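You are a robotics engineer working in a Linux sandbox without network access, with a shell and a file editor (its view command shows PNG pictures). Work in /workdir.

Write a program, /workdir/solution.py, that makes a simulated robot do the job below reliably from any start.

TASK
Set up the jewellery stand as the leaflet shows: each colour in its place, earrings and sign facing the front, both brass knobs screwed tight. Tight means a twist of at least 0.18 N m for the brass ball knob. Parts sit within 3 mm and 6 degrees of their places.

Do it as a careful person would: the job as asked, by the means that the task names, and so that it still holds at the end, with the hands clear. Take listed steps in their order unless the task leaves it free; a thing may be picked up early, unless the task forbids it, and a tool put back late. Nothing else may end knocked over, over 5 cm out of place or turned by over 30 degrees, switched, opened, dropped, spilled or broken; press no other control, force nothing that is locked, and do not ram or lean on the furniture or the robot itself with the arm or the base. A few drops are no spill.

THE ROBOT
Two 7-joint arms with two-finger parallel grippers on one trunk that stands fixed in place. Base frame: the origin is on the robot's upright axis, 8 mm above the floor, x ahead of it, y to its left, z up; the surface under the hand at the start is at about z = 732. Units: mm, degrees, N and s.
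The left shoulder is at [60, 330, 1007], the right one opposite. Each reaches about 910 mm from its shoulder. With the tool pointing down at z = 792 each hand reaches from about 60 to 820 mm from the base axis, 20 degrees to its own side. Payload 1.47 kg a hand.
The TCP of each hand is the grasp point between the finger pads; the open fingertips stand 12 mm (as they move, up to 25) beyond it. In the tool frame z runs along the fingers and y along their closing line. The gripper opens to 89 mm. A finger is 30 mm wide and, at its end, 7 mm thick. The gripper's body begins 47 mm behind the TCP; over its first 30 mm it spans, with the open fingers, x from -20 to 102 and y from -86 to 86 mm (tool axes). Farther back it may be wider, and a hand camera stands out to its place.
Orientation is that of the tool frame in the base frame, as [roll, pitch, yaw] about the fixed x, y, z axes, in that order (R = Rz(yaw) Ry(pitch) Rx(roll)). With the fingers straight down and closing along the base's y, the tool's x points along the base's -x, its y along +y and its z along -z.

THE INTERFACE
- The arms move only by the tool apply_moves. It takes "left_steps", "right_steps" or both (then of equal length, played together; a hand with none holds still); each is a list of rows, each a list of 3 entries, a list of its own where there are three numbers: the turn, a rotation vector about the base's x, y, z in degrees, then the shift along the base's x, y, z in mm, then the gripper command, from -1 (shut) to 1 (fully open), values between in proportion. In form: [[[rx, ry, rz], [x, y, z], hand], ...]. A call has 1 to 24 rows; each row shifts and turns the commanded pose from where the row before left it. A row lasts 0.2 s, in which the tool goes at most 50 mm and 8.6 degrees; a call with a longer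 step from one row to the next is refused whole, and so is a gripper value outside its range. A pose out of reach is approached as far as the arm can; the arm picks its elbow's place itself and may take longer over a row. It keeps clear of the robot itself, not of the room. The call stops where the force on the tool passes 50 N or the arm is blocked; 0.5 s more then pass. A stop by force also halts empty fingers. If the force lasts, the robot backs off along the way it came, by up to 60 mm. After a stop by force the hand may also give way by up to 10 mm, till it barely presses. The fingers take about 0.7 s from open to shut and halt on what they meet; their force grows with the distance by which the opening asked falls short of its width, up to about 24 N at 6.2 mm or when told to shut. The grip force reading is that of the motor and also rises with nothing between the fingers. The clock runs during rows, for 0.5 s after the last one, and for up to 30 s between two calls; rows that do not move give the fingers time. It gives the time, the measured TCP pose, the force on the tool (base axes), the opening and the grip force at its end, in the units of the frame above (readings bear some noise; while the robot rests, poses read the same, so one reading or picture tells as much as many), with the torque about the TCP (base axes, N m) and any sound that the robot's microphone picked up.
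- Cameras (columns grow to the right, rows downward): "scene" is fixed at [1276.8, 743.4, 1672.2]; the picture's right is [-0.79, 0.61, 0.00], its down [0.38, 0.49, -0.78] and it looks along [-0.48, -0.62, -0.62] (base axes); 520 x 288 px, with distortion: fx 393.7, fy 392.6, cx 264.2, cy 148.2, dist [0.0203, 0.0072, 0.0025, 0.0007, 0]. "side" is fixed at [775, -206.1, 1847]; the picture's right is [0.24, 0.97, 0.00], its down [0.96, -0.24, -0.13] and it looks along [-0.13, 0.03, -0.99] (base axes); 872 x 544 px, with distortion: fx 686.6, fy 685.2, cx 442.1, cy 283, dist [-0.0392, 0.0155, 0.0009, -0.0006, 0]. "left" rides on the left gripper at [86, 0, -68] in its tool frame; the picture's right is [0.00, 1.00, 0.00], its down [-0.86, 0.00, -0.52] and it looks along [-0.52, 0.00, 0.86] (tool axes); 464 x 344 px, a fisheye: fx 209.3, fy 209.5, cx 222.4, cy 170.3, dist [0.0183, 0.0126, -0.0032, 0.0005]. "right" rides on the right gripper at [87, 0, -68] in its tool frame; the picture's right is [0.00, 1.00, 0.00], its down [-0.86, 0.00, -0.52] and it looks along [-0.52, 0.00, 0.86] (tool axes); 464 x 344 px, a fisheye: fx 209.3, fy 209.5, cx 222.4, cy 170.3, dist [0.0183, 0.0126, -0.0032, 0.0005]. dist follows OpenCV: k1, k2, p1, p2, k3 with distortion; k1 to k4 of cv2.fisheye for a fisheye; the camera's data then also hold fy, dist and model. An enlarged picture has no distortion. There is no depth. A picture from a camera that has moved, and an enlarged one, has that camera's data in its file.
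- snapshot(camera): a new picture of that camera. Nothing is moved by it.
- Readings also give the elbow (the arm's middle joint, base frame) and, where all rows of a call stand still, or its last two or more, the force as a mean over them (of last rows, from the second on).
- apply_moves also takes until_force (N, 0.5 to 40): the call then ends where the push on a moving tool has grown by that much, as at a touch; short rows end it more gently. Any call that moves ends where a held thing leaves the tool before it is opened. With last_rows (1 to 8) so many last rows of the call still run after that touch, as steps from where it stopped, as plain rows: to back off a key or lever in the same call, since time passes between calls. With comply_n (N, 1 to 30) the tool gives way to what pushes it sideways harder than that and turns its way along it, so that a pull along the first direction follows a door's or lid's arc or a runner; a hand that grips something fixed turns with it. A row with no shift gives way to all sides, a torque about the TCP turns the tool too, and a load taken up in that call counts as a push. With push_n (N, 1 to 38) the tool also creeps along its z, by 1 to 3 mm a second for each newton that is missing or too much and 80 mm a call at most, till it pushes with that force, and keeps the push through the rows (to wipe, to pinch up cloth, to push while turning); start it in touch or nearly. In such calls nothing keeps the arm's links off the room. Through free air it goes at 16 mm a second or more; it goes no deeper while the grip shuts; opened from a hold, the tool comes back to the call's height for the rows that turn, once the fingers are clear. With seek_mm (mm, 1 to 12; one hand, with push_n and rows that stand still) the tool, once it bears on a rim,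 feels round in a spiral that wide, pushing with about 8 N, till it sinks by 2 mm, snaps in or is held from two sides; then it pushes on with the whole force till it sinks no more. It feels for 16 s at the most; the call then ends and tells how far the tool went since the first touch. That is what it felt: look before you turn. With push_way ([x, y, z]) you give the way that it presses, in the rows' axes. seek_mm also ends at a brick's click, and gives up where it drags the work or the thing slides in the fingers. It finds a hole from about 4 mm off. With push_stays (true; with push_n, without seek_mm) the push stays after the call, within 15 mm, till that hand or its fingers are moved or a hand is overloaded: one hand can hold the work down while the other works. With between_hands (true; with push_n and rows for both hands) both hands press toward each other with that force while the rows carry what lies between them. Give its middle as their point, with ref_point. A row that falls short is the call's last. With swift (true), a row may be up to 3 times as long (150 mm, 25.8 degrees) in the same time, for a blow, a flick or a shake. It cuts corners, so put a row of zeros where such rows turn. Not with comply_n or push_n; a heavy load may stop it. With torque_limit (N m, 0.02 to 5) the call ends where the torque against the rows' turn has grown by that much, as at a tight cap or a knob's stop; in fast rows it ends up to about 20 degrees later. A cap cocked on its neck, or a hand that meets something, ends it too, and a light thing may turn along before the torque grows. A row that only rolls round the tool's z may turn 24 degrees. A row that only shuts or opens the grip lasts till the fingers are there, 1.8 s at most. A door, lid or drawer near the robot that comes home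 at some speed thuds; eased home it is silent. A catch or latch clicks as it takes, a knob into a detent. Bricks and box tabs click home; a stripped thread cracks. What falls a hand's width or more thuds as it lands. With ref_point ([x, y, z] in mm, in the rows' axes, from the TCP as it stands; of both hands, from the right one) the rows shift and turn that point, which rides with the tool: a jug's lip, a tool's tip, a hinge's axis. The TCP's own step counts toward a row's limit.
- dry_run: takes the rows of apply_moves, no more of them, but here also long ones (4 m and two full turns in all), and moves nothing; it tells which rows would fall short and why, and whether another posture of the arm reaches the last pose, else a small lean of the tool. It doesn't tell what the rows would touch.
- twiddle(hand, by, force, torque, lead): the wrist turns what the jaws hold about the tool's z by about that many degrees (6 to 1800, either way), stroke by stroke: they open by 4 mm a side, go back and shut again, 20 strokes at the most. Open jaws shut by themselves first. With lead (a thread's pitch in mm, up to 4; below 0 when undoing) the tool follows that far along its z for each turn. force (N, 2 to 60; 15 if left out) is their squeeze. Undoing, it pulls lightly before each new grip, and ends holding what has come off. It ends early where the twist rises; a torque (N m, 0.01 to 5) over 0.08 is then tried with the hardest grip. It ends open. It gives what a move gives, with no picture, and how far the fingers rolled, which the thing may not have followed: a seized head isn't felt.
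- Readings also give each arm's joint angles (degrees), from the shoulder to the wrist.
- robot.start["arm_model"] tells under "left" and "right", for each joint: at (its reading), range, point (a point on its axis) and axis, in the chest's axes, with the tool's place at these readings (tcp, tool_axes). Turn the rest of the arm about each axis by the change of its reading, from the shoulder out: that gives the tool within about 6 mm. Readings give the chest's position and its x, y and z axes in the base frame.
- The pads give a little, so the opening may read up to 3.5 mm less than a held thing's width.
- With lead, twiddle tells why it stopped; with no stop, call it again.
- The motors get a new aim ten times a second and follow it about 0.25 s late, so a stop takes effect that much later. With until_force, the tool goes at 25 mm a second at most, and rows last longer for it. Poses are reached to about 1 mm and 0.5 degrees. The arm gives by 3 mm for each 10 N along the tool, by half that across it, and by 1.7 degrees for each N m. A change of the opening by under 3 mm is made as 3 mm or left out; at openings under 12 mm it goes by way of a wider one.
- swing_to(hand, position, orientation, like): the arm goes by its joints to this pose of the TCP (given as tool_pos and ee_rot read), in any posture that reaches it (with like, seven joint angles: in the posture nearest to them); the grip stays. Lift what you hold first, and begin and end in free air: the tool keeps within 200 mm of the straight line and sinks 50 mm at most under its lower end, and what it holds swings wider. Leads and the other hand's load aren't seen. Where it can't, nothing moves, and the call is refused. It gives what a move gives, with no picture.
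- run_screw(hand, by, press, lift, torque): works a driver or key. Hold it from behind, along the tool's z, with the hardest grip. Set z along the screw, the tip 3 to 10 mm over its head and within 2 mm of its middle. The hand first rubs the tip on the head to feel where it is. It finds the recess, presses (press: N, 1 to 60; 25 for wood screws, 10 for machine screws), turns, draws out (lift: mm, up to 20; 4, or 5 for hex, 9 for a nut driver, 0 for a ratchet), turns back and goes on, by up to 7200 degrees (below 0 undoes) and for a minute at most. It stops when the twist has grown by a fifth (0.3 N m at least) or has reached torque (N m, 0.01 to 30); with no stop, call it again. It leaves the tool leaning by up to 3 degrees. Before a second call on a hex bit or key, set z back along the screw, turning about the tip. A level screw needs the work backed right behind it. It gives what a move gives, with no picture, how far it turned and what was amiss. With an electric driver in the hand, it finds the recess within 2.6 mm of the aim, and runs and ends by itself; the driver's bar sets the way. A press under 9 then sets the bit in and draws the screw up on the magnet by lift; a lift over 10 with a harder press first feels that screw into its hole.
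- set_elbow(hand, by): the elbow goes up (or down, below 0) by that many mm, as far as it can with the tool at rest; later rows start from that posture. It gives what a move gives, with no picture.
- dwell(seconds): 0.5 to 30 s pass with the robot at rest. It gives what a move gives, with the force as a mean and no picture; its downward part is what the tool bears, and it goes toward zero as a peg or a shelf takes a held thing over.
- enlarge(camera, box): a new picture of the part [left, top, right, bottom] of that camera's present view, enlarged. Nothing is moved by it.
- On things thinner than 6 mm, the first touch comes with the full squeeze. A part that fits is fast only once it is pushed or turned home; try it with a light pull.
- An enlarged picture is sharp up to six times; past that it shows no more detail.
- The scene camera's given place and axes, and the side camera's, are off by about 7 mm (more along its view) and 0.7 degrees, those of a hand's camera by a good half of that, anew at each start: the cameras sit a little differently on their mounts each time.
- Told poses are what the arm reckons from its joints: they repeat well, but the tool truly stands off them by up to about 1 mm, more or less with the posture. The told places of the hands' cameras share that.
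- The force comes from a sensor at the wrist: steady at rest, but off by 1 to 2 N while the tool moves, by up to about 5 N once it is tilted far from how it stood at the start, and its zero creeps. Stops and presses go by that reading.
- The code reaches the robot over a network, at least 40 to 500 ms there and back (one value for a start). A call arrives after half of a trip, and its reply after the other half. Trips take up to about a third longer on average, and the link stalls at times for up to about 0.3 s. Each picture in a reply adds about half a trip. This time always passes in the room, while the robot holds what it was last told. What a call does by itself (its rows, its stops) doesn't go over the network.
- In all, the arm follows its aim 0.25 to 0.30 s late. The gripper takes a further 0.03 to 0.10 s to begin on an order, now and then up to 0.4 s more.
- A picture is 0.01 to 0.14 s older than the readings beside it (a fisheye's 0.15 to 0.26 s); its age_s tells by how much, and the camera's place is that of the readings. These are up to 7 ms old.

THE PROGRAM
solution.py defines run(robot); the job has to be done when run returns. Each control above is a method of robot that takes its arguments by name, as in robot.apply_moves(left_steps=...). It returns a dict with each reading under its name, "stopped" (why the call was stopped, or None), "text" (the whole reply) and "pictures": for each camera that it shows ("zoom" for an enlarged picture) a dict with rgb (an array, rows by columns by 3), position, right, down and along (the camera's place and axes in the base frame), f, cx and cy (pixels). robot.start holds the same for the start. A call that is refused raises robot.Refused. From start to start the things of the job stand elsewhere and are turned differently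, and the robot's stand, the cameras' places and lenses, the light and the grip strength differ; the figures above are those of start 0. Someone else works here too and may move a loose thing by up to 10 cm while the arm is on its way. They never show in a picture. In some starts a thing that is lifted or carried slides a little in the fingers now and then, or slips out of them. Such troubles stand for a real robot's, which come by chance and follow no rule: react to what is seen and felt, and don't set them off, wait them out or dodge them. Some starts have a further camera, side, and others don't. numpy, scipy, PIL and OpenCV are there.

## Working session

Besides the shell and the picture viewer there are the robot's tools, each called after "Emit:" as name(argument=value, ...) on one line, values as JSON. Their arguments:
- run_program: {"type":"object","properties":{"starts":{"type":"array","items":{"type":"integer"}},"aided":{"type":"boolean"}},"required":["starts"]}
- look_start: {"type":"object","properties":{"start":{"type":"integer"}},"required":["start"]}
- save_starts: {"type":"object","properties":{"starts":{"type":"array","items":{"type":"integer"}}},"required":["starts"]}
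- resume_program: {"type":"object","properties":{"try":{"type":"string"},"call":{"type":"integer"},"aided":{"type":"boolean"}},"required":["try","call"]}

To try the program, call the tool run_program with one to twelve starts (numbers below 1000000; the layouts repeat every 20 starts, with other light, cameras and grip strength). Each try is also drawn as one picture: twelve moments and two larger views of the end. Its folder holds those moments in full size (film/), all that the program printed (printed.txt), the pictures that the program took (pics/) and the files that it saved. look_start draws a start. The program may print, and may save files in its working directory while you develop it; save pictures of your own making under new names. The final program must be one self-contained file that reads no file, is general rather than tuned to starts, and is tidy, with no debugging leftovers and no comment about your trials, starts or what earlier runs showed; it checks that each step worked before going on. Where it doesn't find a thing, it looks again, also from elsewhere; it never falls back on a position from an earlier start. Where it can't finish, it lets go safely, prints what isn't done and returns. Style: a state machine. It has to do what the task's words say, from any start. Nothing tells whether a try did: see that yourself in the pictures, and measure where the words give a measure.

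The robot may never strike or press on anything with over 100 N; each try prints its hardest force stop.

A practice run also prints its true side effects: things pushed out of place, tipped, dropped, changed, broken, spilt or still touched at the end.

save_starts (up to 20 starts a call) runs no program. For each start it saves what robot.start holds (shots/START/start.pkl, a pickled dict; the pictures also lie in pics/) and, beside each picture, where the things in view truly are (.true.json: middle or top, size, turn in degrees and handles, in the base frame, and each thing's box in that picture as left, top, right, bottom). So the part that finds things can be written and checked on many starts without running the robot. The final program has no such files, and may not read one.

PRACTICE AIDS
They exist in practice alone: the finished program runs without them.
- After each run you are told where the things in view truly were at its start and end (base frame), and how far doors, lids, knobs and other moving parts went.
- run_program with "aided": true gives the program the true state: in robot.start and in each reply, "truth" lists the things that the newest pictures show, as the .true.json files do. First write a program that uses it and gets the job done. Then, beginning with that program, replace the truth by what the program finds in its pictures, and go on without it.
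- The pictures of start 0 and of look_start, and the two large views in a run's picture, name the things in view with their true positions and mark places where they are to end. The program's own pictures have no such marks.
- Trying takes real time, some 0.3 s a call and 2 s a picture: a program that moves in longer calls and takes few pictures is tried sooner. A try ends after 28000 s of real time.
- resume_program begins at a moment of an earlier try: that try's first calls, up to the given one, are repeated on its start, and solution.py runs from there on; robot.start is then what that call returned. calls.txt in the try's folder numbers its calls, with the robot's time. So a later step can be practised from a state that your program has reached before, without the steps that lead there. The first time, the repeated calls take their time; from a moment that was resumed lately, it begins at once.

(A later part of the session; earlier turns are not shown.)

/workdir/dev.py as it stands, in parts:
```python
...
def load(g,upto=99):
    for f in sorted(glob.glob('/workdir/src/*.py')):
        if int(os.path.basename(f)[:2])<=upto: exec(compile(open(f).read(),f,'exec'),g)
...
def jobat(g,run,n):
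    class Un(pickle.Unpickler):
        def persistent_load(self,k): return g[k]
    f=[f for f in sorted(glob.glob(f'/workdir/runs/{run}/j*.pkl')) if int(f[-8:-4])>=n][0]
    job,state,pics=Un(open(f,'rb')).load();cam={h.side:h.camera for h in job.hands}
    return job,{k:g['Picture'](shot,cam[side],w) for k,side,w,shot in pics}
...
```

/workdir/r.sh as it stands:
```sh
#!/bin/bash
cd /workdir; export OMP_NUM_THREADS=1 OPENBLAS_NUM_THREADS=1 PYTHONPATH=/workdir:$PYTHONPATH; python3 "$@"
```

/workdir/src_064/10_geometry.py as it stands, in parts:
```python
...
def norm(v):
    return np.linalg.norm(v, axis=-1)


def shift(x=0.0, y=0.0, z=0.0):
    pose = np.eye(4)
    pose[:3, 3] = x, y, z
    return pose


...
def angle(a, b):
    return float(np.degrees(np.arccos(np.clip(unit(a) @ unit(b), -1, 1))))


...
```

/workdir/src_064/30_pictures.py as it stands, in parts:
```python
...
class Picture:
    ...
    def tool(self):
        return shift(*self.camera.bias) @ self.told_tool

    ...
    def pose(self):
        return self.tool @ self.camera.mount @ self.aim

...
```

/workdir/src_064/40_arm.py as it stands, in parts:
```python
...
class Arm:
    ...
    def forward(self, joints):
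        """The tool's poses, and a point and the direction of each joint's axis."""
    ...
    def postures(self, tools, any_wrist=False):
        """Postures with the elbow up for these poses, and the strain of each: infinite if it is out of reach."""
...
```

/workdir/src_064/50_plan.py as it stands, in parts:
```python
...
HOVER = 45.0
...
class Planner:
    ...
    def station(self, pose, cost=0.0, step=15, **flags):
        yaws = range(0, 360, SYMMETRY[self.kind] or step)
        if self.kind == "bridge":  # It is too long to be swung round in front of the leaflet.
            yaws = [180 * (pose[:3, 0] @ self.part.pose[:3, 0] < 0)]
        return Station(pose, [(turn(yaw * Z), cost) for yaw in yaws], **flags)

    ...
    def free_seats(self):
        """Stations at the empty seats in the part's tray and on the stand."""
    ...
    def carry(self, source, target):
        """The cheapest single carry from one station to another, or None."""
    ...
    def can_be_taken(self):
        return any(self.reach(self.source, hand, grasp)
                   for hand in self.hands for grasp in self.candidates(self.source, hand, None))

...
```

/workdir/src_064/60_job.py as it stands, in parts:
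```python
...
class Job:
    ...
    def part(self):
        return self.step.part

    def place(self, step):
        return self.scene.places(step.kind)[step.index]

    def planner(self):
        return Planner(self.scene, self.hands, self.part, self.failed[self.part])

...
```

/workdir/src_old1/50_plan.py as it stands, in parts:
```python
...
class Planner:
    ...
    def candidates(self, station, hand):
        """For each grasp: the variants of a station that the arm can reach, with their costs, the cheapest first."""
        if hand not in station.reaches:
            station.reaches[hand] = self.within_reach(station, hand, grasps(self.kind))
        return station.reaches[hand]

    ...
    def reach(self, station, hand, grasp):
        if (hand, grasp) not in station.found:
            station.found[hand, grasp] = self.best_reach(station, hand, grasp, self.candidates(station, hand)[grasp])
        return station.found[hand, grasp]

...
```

```bash
cd /workdir && cat > m84.py <<'EOF'
from dev import *
load(globals())
for n in (666,711):
    job,_=jobat(globals(),'058_start326',n);job.failed.clear();P=job.planner();h=job.hands[0];goal=P.station(job.place(job.step),seat=True,goal=True)
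    print(n,'lean',np.degrees(np.arcsin(job.part.pose[2,0])),P.can_be_taken(),job.place(job.step)[:3,3])
    picks=P.candidates(P.source,h,None);puts=P.candidates(goal,h,None)
    for g in puts:
        r=P.reach(goal,h,g);q=P.reach(P.source,h,g) if g in picks else None;tool=goal.pose@g.pose
        st=[norm(h.arm.forward(h.arm.postures(shift(z=z)@tool)[0])[1][0,4]-h.arm.shoulder) for z in(0,HOVER)]
        if q or r: print('  lean %.0f'%angle(tool[:3,2],-Z),'camz %.2f'%tool[2,0],g.pose[:3,3],'pick',q and round(q.cost,1),'put',r and round(r.cost,1),np.array(st))
    for hh in job.hands:
      for s in P.free_seats(): print('   ',hh.side,s.pose[:3,3],sum(bool(P.reach(s,hh,g)) for g in P.candidates(s,hh,None)),bool(P.carry(P.source,s)),bool(P.carry(P.station(s.pose),goal)))
EOF
./r.sh m84.py; ls runs/064_start367/pics | tail -150 | sed 's/.png//' | grep -v json | tr '\n' ' '; grep -n "def loadpic" -A8 tools.py
```

```text
666 lean -2.135047499109225 True [740.44  30.   752.96]
  lean 19 camz 0.33 [ 0.   24.67 83.51] pick 1.2 put 3.2 [619.74 624.96]
  lean 19 camz 0.33 [ 0.   23.64 77.51] pick 1.2 put None [619.72 624.52]
  lean 25 camz 0.42 [ 0.   28.33 83.89] pick 1.6 put None [608.81 613.15]
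  lean 25 camz 0.42 [ 0.   26.93 77.89] pick 1.6 put None [609.02 612.93]
  lean 29 camz 0.48 [-20.67   0.    71.79] pick 3.8 put None [564.95 566.35]
  lean 29 camz 0.48 [-20.67   0.    66.79] pick 4.0 put None [565.03 566.01]
  lean 29 camz 0.48 [-20.67   0.    55.29] pick 4.3 put None [565.36 565.41]
  lean 25 camz 0.42 [ 0.   19.5  83.89] pick 1.6 put 3.6 [612.31 616.61]
  lean 25 camz 0.42 [ 0.   18.1  77.89] pick 1.6 put None [612.54 616.41]
  lean 19 camz 0.33 [ 0.   16.21 83.51] pick 1.2 put 2.1 [623.39 628.57]
  lean 19 camz 0.33 [ 0.   15.18 77.51] pick 1.1 put None [623.39 628.15]
  lean 25 camz 0.42 [ 0.   10.68 83.89] pick 1.6 put 2.3 [615.91 620.17]
  lean 25 camz 0.42 [ 0.    9.28 77.89] pick 1.6 put None [616.15 619.99]
  lean 25 camz 0.42 [ 0.    1.85 83.89] pick 1.6 put 2.2 [619.59 623.82]
  lean 25 camz 0.42 [ 0.    0.45 77.89] pick 1.6 put None [619.86 623.66]
  lean 19 camz 0.33 [ 0.    7.75 83.51] pick 1.2 put 1.8 [627.13 632.27]
  lean 19 camz 0.33 [ 0.    6.72 77.51] pick 1.1 put 4.5 [627.14 631.86]
  lean 31 camz 0.52 [ 0.   23.16 84.01] pick 2.1 put None [603.03 606.24]
  lean 31 camz 0.52 [ 0.   21.36 78.01] pick 2.1 put None [603.51 606.29]
  lean 31 camz 0.52 [ 0.   30.69 78.01] pick 2.1 put None [600.11 602.92]
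  lean 13 camz 0.22 [ 0.   20.77 76.85] pick 0.8 put 2.6 [632.01 637.45]
  lean 31 camz 0.52 [ 0.   13.82 84.01] pick 2.1 put None [606.51 609.69]
  lean 13 camz 0.22 [ 0.   21.47 82.85] pick 0.9 put 2.5 [632.24 638.1 ]
  lean 31 camz 0.52 [ 0.   12.02 78.01] pick 2.1 put None [607.01 609.77]
  lean 25 camz 0.42 [ 0.   -6.98 83.89] pick 1.6 put None [623.36 627.56]
  lean 31 camz 0.52 [ 0.    4.49 84.01] pick 2.1 put 3.7 [610.09 613.25]
  lean 25 camz 0.42 [ 0.   -8.38 77.89] pick 1.6 put None [623.65 627.42]
  lean 31 camz 0.52 [ 0.    2.69 78.01] pick 2.1 put None [610.61 613.34]
  lean 31 camz 0.52 [ 0.   -4.84 84.01] pick 2.1 put None [613.78 616.91]
  lean 19 camz 0.33 [ 0.   -0.71 83.51] pick 1.1 put None [630.95 636.04]
  lean 19 camz 0.33 [ 0.   -1.74 77.51] pick 1.1 put None [630.97 635.65]
  lean 31 camz 0.52 [ 0.   -6.64 78.01] pick 2.1 put None [614.32 617.03]
  lean 29 camz 0.48 [-20.67   0.    50.28] pick 4.4 put None [565.58 565.22]
  lean 13 camz 0.22 [ 0.   12.56 76.85] pick 0.8 put None [635.85 641.25]
  lean 13 camz 0.22 [ 0.   13.25 82.85] pick 0.9 put None [636.06 641.88]
  lean 35 camz 0.57 [-21.71   0.    63.06] pick 8.1 put None [555.05 553.49]
  lean 35 camz 0.57 [-21.71   0.    62.96] pick 8.1 put None [555.05 553.49]
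  lean 19 camz 0.33 [ 0.   -9.17 83.51] pick 1.1 put None [634.84 639.89]
  lean 19 camz 0.33 [  0.   -10.21  77.51] pick 1.1 put None [634.88 639.52]
  lean 37 camz 0.60 [ 0.    7.2  83.85] pick 2.7 put None [602.52 604.46]
  lean 37 camz 0.60 [ 0.    4.94 77.85] pick 2.7 put None [603.31 604.83]
  lean 37 camz 0.60 [ 0.   17.22 83.85] pick 2.7 put None [598.98 600.95]
  lean 37 camz 0.60 [ 0.   14.96 77.85] pick 2.7 put None [599.75 601.29]
  lean 37 camz 0.60 [ 0.   -2.82 83.85] pick 2.7 put 4.1 [606.17 608.08]
  lean 13 camz 0.22 [ 0.    4.35 76.85] pick 0.8 put None [639.76 645.11]
  lean 37 camz 0.60 [ 0.   27.23 83.85] pick 2.7 put None [595.57 597.57]
  lean 37 camz 0.60 [ 0.   24.97 77.85] pick 2.7 put None [596.3  597.87]
  lean 37 camz 0.60 [ 0.   -5.08 77.85] pick 2.7 put None [606.99 608.49]
  lean 13 camz 0.22 [ 0.    5.04 82.85] pick 0.8 put None [639.96 645.72]
  lean 37 camz 0.60 [ 0.   34.99 77.85] pick 2.7 put None [592.98 594.58]
  lean 35 camz 0.57 [-21.71   0.    49.12] pick 8.6 put None [556.28 553.57]
  lean 35 camz 0.57 [-21.71   0.    49.01] pick 8.7 put None [556.29 553.57]
  lean 19 camz -0.33 [-0.   23.64 77.51] pick 2.2 put None [619.84 624.63]
  lean 19 camz -0.33 [-0.   24.67 83.51] pick 2.2 put 4.9 [619.85 625.07]
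  lean 43 camz 0.68 [ 0.   -0.97 83.42] pick 3.5 put None [600.44 601.09]
  lean 43 camz 0.68 [ 0.   -3.77 77.42] pick 3.5 put None [601.55 601.79]
  lean 43 camz 0.68 [ 0.    9.97 83.42] pick 3.5 put None [596.74 597.42]
  lean 43 camz 0.68 [ 0.    7.17 77.42] pick 3.5 put None [597.82 598.08]
  lean 43 camz 0.68 [ 0.   20.9  83.42] pick 3.5 put None [593.18 593.89]
  lean 43 camz 0.68 [ 0.   18.11 77.42] pick 3.5 put None [594.22 594.5 ]
  lean 43 camz 0.68 [ 0.   31.84 83.42] pick 3.5 put None [589.76 590.51]
  lean 13 camz -0.22 [-0.   20.77 76.85] pick 1.7 put 4.0 [632.13 637.57]
  lean 43 camz 0.68 [ 0.   29.05 77.42] pick 3.5 put None [590.76 591.08]
  lean 13 camz -0.22 [-0.   21.47 82.85] pick 1.7 put 3.9 [632.35 638.21]
  lean 19 camz -0.33 [-0.   15.18 77.51] pick 2.2 put None [623.51 628.26]
  lean 19 camz -0.33 [-0.   16.21 83.51] pick 2.2 put 3.9 [623.51 628.68]
  lean 25 camz -0.42 [-0.   28.33 83.89] pick 2.9 put None [608.92 613.26]
  lean 25 camz -0.42 [-0.   26.93 77.89] pick 2.9 put None [609.14 613.04]
  lean 25 camz -0.42 [-0.   19.5  83.89] pick 2.9 put 5.6 [612.42 616.72]
  lean 25 camz -0.42 [-0.   18.1  77.89] pick 2.9 put None [612.65 616.53]
  lean 19 camz -0.33 [-0.    6.72 77.51] pick 2.2 put 6.3 [627.26 631.97]
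  lean 19 camz -0.33 [-0.    7.75 83.51] pick 2.2 put 3.6 [627.24 632.38]
  lean 13 camz -0.22 [-0.   12.56 76.85] pick 1.7 put None [635.96 641.36]
  lean 13 camz -0.22 [-0.   13.25 82.85] pick 1.7 put None [636.18 641.99]
  lean 25 camz -0.42 [-0.   10.68 83.89] pick 2.9 put 4.3 [616.02 620.28]
  lean 25 camz -0.42 [-0.    9.28 77.89] pick 2.9 put None [616.27 620.11]
  lean 25 camz -0.42 [-0.    1.85 83.89] pick 2.9 put 4.2 [619.7  623.93]
  lean 25 camz -0.42 [-0.    0.45 77.89] pick 2.9 put None [619.97 623.78]
  lean 19 camz -0.33 [-0.   -0.71 83.51] pick 2.3 put None [631.06 636.15]
  lean 19 camz -0.33 [-0.   -1.74 77.51] pick 2.2 put None [631.09 635.76]
  lean 13 camz -0.22 [-0.    4.35 76.85] pick 1.7 put None [639.87 645.22]
  lean 13 camz -0.22 [-0.    5.04 82.85] pick 1.7 put None [640.07 645.84]
  lean 25 camz -0.42 [-0.   -6.98 83.89] pick 2.9 put None [623.48 627.67]
  lean 25 camz -0.42 [-0.   -8.38 77.89] pick 2.9 put None [623.76 627.53]
  lean 31 camz -0.52 [-0.   30.69 78.01] pick 3.6 put None [600.22 603.03]
  lean 29 camz -0.48 [-20.67  -0.    55.29] pick 6.5 put None [565.32 565.37]
  lean 31 camz -0.52 [-0.   23.16 84.01] pick 3.6 put None [603.14 606.36]
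  lean 31 camz -0.52 [-0.   21.36 78.01] pick 3.6 put None [603.61 606.4 ]
  lean 29 camz -0.48 [-20.67  -0.    66.79] pick 6.3 put None [564.98 565.97]
  lean 29 camz -0.48 [-20.67  -0.    71.79] pick 6.2 put None [564.91 566.31]
  lean 31 camz -0.52 [-0.   13.82 84.01] pick 3.6 put None [606.62 609.8 ]
  lean 31 camz -0.52 [-0.   12.02 78.01] pick 3.6 put None [607.12 609.88]
  lean 19 camz -0.33 [-0.   -9.17 83.51] pick 2.3 put None [634.95 640.  ]
  lean 19 camz -0.33 [ -0.   -10.21  77.51] pick 2.2 put None [634.99 639.63]
  lean 31 camz -0.52 [-0.    4.49 84.01] pick 3.6 put 5.9 [610.2  613.36]
  lean 31 camz -0.52 [-0.    2.69 78.01] pick 3.6 put None [610.72 613.46]
  lean 49 camz 0.75 [ 0.    0.6  82.72] pick 4.3 put None [596.38 595.78]
  lean 49 camz 0.75 [ 0.   -2.85 76.72] pick 4.4 put None [597.8 596.8]
  lean 49 camz 0.75 [ 0.   12.79 82.72] pick 4.3 put None [592.53 591.95]
  lean 49 camz 0.75 [ 0.    9.34 76.72] pick 4.4 put None [593.9  592.92]
  lean 49 camz 0.75 [ 0.   24.98 82.72] pick 4.3 put None [588.85 588.31]
  lean 49 camz 0.75 [ 0.   21.53 76.72] pick 4.3 put None [590.17 589.22]
  lean 49 camz 0.75 [ 0.   33.73 76.72] pick 4.3 put None [586.62 585.71]
  lean 31 camz -0.52 [-0.   -4.84 84.01] pick 3.6 put None [613.89 617.02]
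  lean 31 camz -0.52 [-0.   -6.64 78.01] pick 3.6 put None [614.43 617.14]
  lean 29 camz -0.48 [-20.67  -0.    50.28] pick 6.7 put None [565.54 565.18]
  lean 35 camz -0.57 [-21.71  -0.    63.06] pick 10.0 put None [555.   553.45]
  lean 35 camz -0.57 [-21.71  -0.    62.96] pick 10.0 put None [555.01 553.45]
  lean 37 camz -0.60 [-0.   27.23 83.85] pick 4.5 put None [595.67 597.67]
  lean 37 camz -0.60 [-0.   17.22 83.85] pick 4.5 put None [599.09 601.06]
  lean 37 camz -0.60 [-0.   14.96 77.85] pick 4.5 put None [599.85 601.4 ]
  lean 37 camz -0.60 [-0.    7.2  83.85] pick 4.5 put None [602.62 604.57]
  lean 37 camz -0.60 [-0.    4.94 77.85] pick 4.5 put None [603.42 604.93]
  lean 37 camz -0.60 [-0.   -2.82 83.85] pick 4.5 put 6.5 [606.28 608.19]
  lean 37 camz -0.60 [-0.   -5.08 77.85] pick 4.9 put None [607.1  608.59]
  lean 35 camz -0.57 [-21.71  -0.    49.12] pick 10.5 put None [556.23 553.53]
  lean 35 camz -0.57 [-21.71  -0.    49.01] pick 10.5 put None [556.24 553.53]
  lean 43 camz -0.68 [-0.    9.97 83.42] pick 5.4 put None [596.84 597.52]
    left [611.13 253.46 746.95] 233 True True
    left [752.65 -44.   752.96] 0 False False
    left [740.44  30.   752.96] 22 True True
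    left [728.23 103.99 752.96] 38 True True
    left [786.32 145.   752.95] 75 True True
    right [611.13 253.46 746.95] 0 True True
    right [752.65 -44.   752.96] 0 False False
    right [740.44  30.   752.96] 0 True True
    right [728.23 103.99 752.96] 0 True True
    right [786.32 145.   752.95] 0 True True
711 lean -1.2115117306144718 True [752.4  -43.95 752.96]
  lean 31 camz 0.52 [ 0.   30.69 78.01] pick 2.1 put None [630.08 632.69]
  lean 37 camz 0.60 [ 0.   34.99 77.85] pick 2.6 put None [620.52 621.96]
  lean 37 camz 0.60 [ 0.   27.23 83.85] pick 2.6 put None [623.76 625.58]
  lean 31 camz 0.52 [ 0.   23.16 84.01] pick 2.1 put None [633.61 636.6 ]
  lean 37 camz 0.60 [ 0.   24.97 77.85] pick 2.6 put None [624.69 626.11]
  lean 31 camz 0.52 [ 0.   21.36 78.01] pick 2.1 put None [634.26 636.84]
  lean 37 camz 0.60 [ 0.   17.22 83.85] pick 2.6 put None [628.01 629.82]
  lean 37 camz 0.60 [ 0.   14.96 77.85] pick 2.6 put None [628.96 630.37]
  lean 43 camz 0.68 [ 0.   31.84 83.42] pick 3.2 put None [615.79 616.36]
  lean 43 camz 0.68 [ 0.   29.05 77.42] pick 3.3 put None [617.03 617.21]
  lean 37 camz 0.60 [ 0.    7.2  83.85] pick 2.6 put None [632.35 634.15]
  lean 31 camz 0.52 [ 0.   13.82 84.01] pick 2.1 put 3.9 [637.86 640.81]
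  lean 43 camz 0.68 [ 0.   20.9  83.42] pick 3.2 put None [620.12 620.68]
  lean 43 camz 0.68 [ 0.   18.11 77.42] pick 3.3 put None [621.39 621.56]
  lean 37 camz 0.60 [ 0.    4.94 77.85] pick 2.6 put None [633.33 634.73]
  lean 43 camz 0.68 [ 0.    9.97 83.42] pick 3.2 put None [624.56 625.12]
  lean 43 camz 0.68 [ 0.    7.17 77.42] pick 3.3 put None [625.86 626.03]
  lean 31 camz 0.52 [ 0.   12.02 78.01] pick 2.1 put None [638.51 641.07]
  lean 43 camz 0.68 [ 0.   -0.97 83.42] pick 3.3 put None [629.12 629.67]
  lean 49 camz 0.75 [ 0.   33.73 76.72] pick 4.0 put None [611.02 609.97]
  lean 49 camz 0.75 [ 0.   24.98 82.72] pick 4.0 put None [613.97 613.29]
  lean 43 camz 0.68 [ 0.   -3.77 77.42] pick 3.3 put None [630.44 630.62]
  lean 37 camz 0.60 [ 0.   -2.82 83.85] pick 2.6 put None [636.79 638.57]
  lean 49 camz 0.75 [ 0.   12.79 82.72] pick 4.0 put None [618.64 617.95]
  lean 49 camz 0.75 [ 0.   21.53 76.72] pick 4.0 put None [615.58 614.52]
  lean 49 camz 0.75 [ 0.    0.6  82.72] pick 4.0 put None [623.45 622.76]
  lean 37 camz 0.60 [ 0.   -5.08 77.85] pick 2.6 put None [637.78 639.17]
  lean 49 camz 0.75 [ 0.    9.34 76.72] pick 4.0 put None [620.29 619.23]
  lean 49 camz 0.75 [ 0.   -2.85 76.72] pick 4.0 put None [625.13 624.08]
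  lean 31 camz -0.52 [-0.   30.69 78.01] pick 3.3 put None [630.18 632.8 ]
  lean 37 camz -0.60 [-0.   34.99 77.85] pick 4.2 put None [620.63 622.06]
  lean 31 camz -0.52 [-0.   23.16 84.01] pick 3.4 put None [633.72 636.71]
  lean 31 camz -0.52 [-0.   21.36 78.01] pick 3.4 put None [634.36 636.95]
  lean 37 camz -0.60 [-0.   27.23 83.85] pick 4.2 put None [623.86 625.69]
  lean 37 camz -0.60 [-0.   24.97 77.85] pick 4.2 put None [624.8  626.22]
  lean 37 camz -0.60 [-0.   17.22 83.85] pick 4.2 put None [628.11 629.92]
  lean 37 camz -0.60 [-0.   14.96 77.85] pick 4.2 put None [629.07 630.48]
  lean 31 camz -0.52 [-0.   13.82 84.01] pick 3.4 put 6.3 [637.96 640.92]
  lean 37 camz -0.60 [-0.    7.2  83.85] pick 4.2 put None [632.46 634.25]
  lean 43 camz -0.68 [-0.   31.84 83.42] pick 5.0 put None [615.89 616.46]
  lean 43 camz -0.68 [-0.   29.05 77.42] pick 5.0 put None [617.13 617.31]
  lean 43 camz -0.68 [-0.   20.9  83.42] pick 5.0 put None [620.22 620.78]
  lean 31 camz -0.52 [-0.   12.02 78.01] pick 3.4 put None [638.62 641.18]
  lean 43 camz -0.68 [-0.   18.11 77.42] pick 5.0 put None [621.48 621.66]
  lean 37 camz -0.60 [-0.    4.94 77.85] pick 4.2 put None [633.43 634.83]
  lean 43 camz -0.68 [-0.    9.97 83.42] pick 5.1 put None [624.66 625.22]
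  lean 43 camz -0.68 [-0.    7.17 77.42] pick 5.1 put None [625.96 626.13]
  lean 43 camz -0.68 [-0.   -0.97 83.42] pick 5.1 put None [629.22 629.77]
  lean 37 camz -0.60 [-0.   -2.82 83.85] pick 4.2 put None [636.89 638.67]
  lean 49 camz -0.75 [-0.   33.73 76.72] pick 6.0 put None [611.11 610.06]
  lean 49 camz -0.75 [-0.   24.98 82.72] pick 6.0 put None [614.07 613.39]
  lean 43 camz -0.68 [-0.   -3.77 77.42] pick 5.1 put None [630.54 630.72]
  lean 49 camz -0.75 [-0.   12.79 82.72] pick 6.0 put None [618.74 618.05]
  lean 49 camz -0.75 [-0.   21.53 76.72] pick 6.0 put None [615.67 614.62]
  lean 37 camz -0.60 [-0.   -5.08 77.85] pick 4.2 put None [637.88 639.28]
  lean 49 camz -0.75 [-0.    0.6  82.72] pick 6.0 put None [623.54 622.86]
  lean 49 camz -0.75 [-0.    9.34 76.72] pick 6.0 put None [620.38 619.33]
  lean 49 camz -0.75 [-0.   -2.85 76.72] pick 6.0 put None [625.22 624.18]
    left [611.13 253.46 746.95] 250 True True
    left [596.84 340.29 746.96] 317 True True
    left [582.56 427.13 746.96] 319 True True
    left [752.4  -43.95 752.96] 2 True True
    left [786.15 145.04 752.96] 75 True True
    right [611.13 253.46 746.95] 0 True True
    right [596.84 340.29 746.96] 0 True True
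    right [582.56 427.13 746.96] 0 True True
    right [752.4  -43.95 752.96] 0 True True
    right [786.15 145.04 752.96] 0 True True
762_zoom 763_right 768_zoom 771_zoom 773_zoom 780_zoom 781_right 788_zoom 789_right 794_zoom 801_zoom 802_right 809_zoom 810_right 815_zoom 822_zoom 824_zoom 830_zoom 831_left 839_zoom 840_left 845_zoom 851_zoom 853_zoom 856_zoom 857_left 862_zoom 864_zoom 865_left 870_zoom 872_zoom 873_left 878_zoom 881_zoom 882_left 887_zoom 889_zoom 890_left 895_zoom 898_zoom 900_zoom 902_zoom 904_zoom 906_zoom 908_zoom 910_zoom 912_zoom 914_zoom 916_zoom 918_zoom 920_zoom 922_zoom 924_zoom 926_zoom 929_zoom 931_zoom 933_zoom 935_zoom 937_zoom 943_zoom 945_zoom 950_zoom 952_zoom 957_zoom 959_zoom 964_zoom 966_zoom 972_zoom 974_zoom 979_zoom 981_zoom 986_zoom 988_zoom 993_zoom 995_zoom 20:def loadpic(f):
21-    p=json.load(open(f.replace('.png','.json')))
22-    p={k:(np.array(v) if isinstance(v,list) else v) for k,v in p.items()}
23-    p['rgb']=cv2.imread(f)[:,:,::-1].copy(); return p
24-def pproj(p,X):
25-    X=np.atleast_2d(X)-p['position'];z=X@p['along']
26-    return np.c_[p['f']*(X@p['right'])/z+p['cx'],p.get('fy',p['f'])*(X@p['down'])/z+p['cy']]
27-def pray(p,uv):
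28-    uv=np.atleast_2d(uv).astype(float)
```

```bash
cd /workdir && ls && wc -l src/*.py && diff solution.py final_064.py && echo same
```

```text
base0.py
build.py
chk.py
data
dbg.py
dev.py
dims.py
e1.py
e2.py
e3.py
e4.py
ed.py
fin.py
final_051.py
final_059.py
final_064.py
m1.py
m10.py
m11.py
m12.py
m13.py
m14.py
m15.py
m16.py
m17.py
m18.py
m19.py
m2.py
m20.py
m21.py
m22.py
m23.py
m24.py
m25.py
m26.py
m27.py
m28.py
m29.py
m2b.py
m3.py
m30.py
m31.py
m32.py
m33.py
m34.py
m35.py
m36.py
m37.py
m38.py
m39.py
m4.py
m40.py
m41.py
m42.py
m43.py
m44.py
m45.py
m46.py
m47.py
m48.py
m49.py
m5.py
m50.py
m51.py
m52.py
m53.py
m54.py
m55.py
m56.py
m57.py
m58.py
m59.py
m6.py
m60.py
m61.py
m62.py
m63.py
m64.py
m65.py
m66.py
m67.py
m68.py
m69.py
m7.py
m70.py
m71.py
m72.py
m73.py
m74.py
m75.py
m76.py
m77.py
m78.py
m79.py
m8.py
m80.py
m81.py
m82.py
m83.py
m84.py
m9.py
mo.py
o0.txt
o1.txt
pics
r.sh
runs
shapes.pkl
shots
solution.py
src
src_035
src_036
src_042
src_044
src_047
src_048
src_049
src_050
src_050b
src_051
src_059
src_064
src_old1
start0
t1.py
t2.py
t3.py
t4.py
t5.py
t6.py
t7.py
t8.py
tools.py
v
x.py
x_stop.py
xdrop.py
xdrop2.py
   232 src/10_geometry.py
   214 src/20_kit.py
   329 src/30_pictures.py
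   437 src/35_scene.py
    95 src/40_arm.py
   346 src/45_hand.py
   461 src/50_plan.py
   126 src/55_look.py
   426 src/60_job.py
  2666 total
same
```

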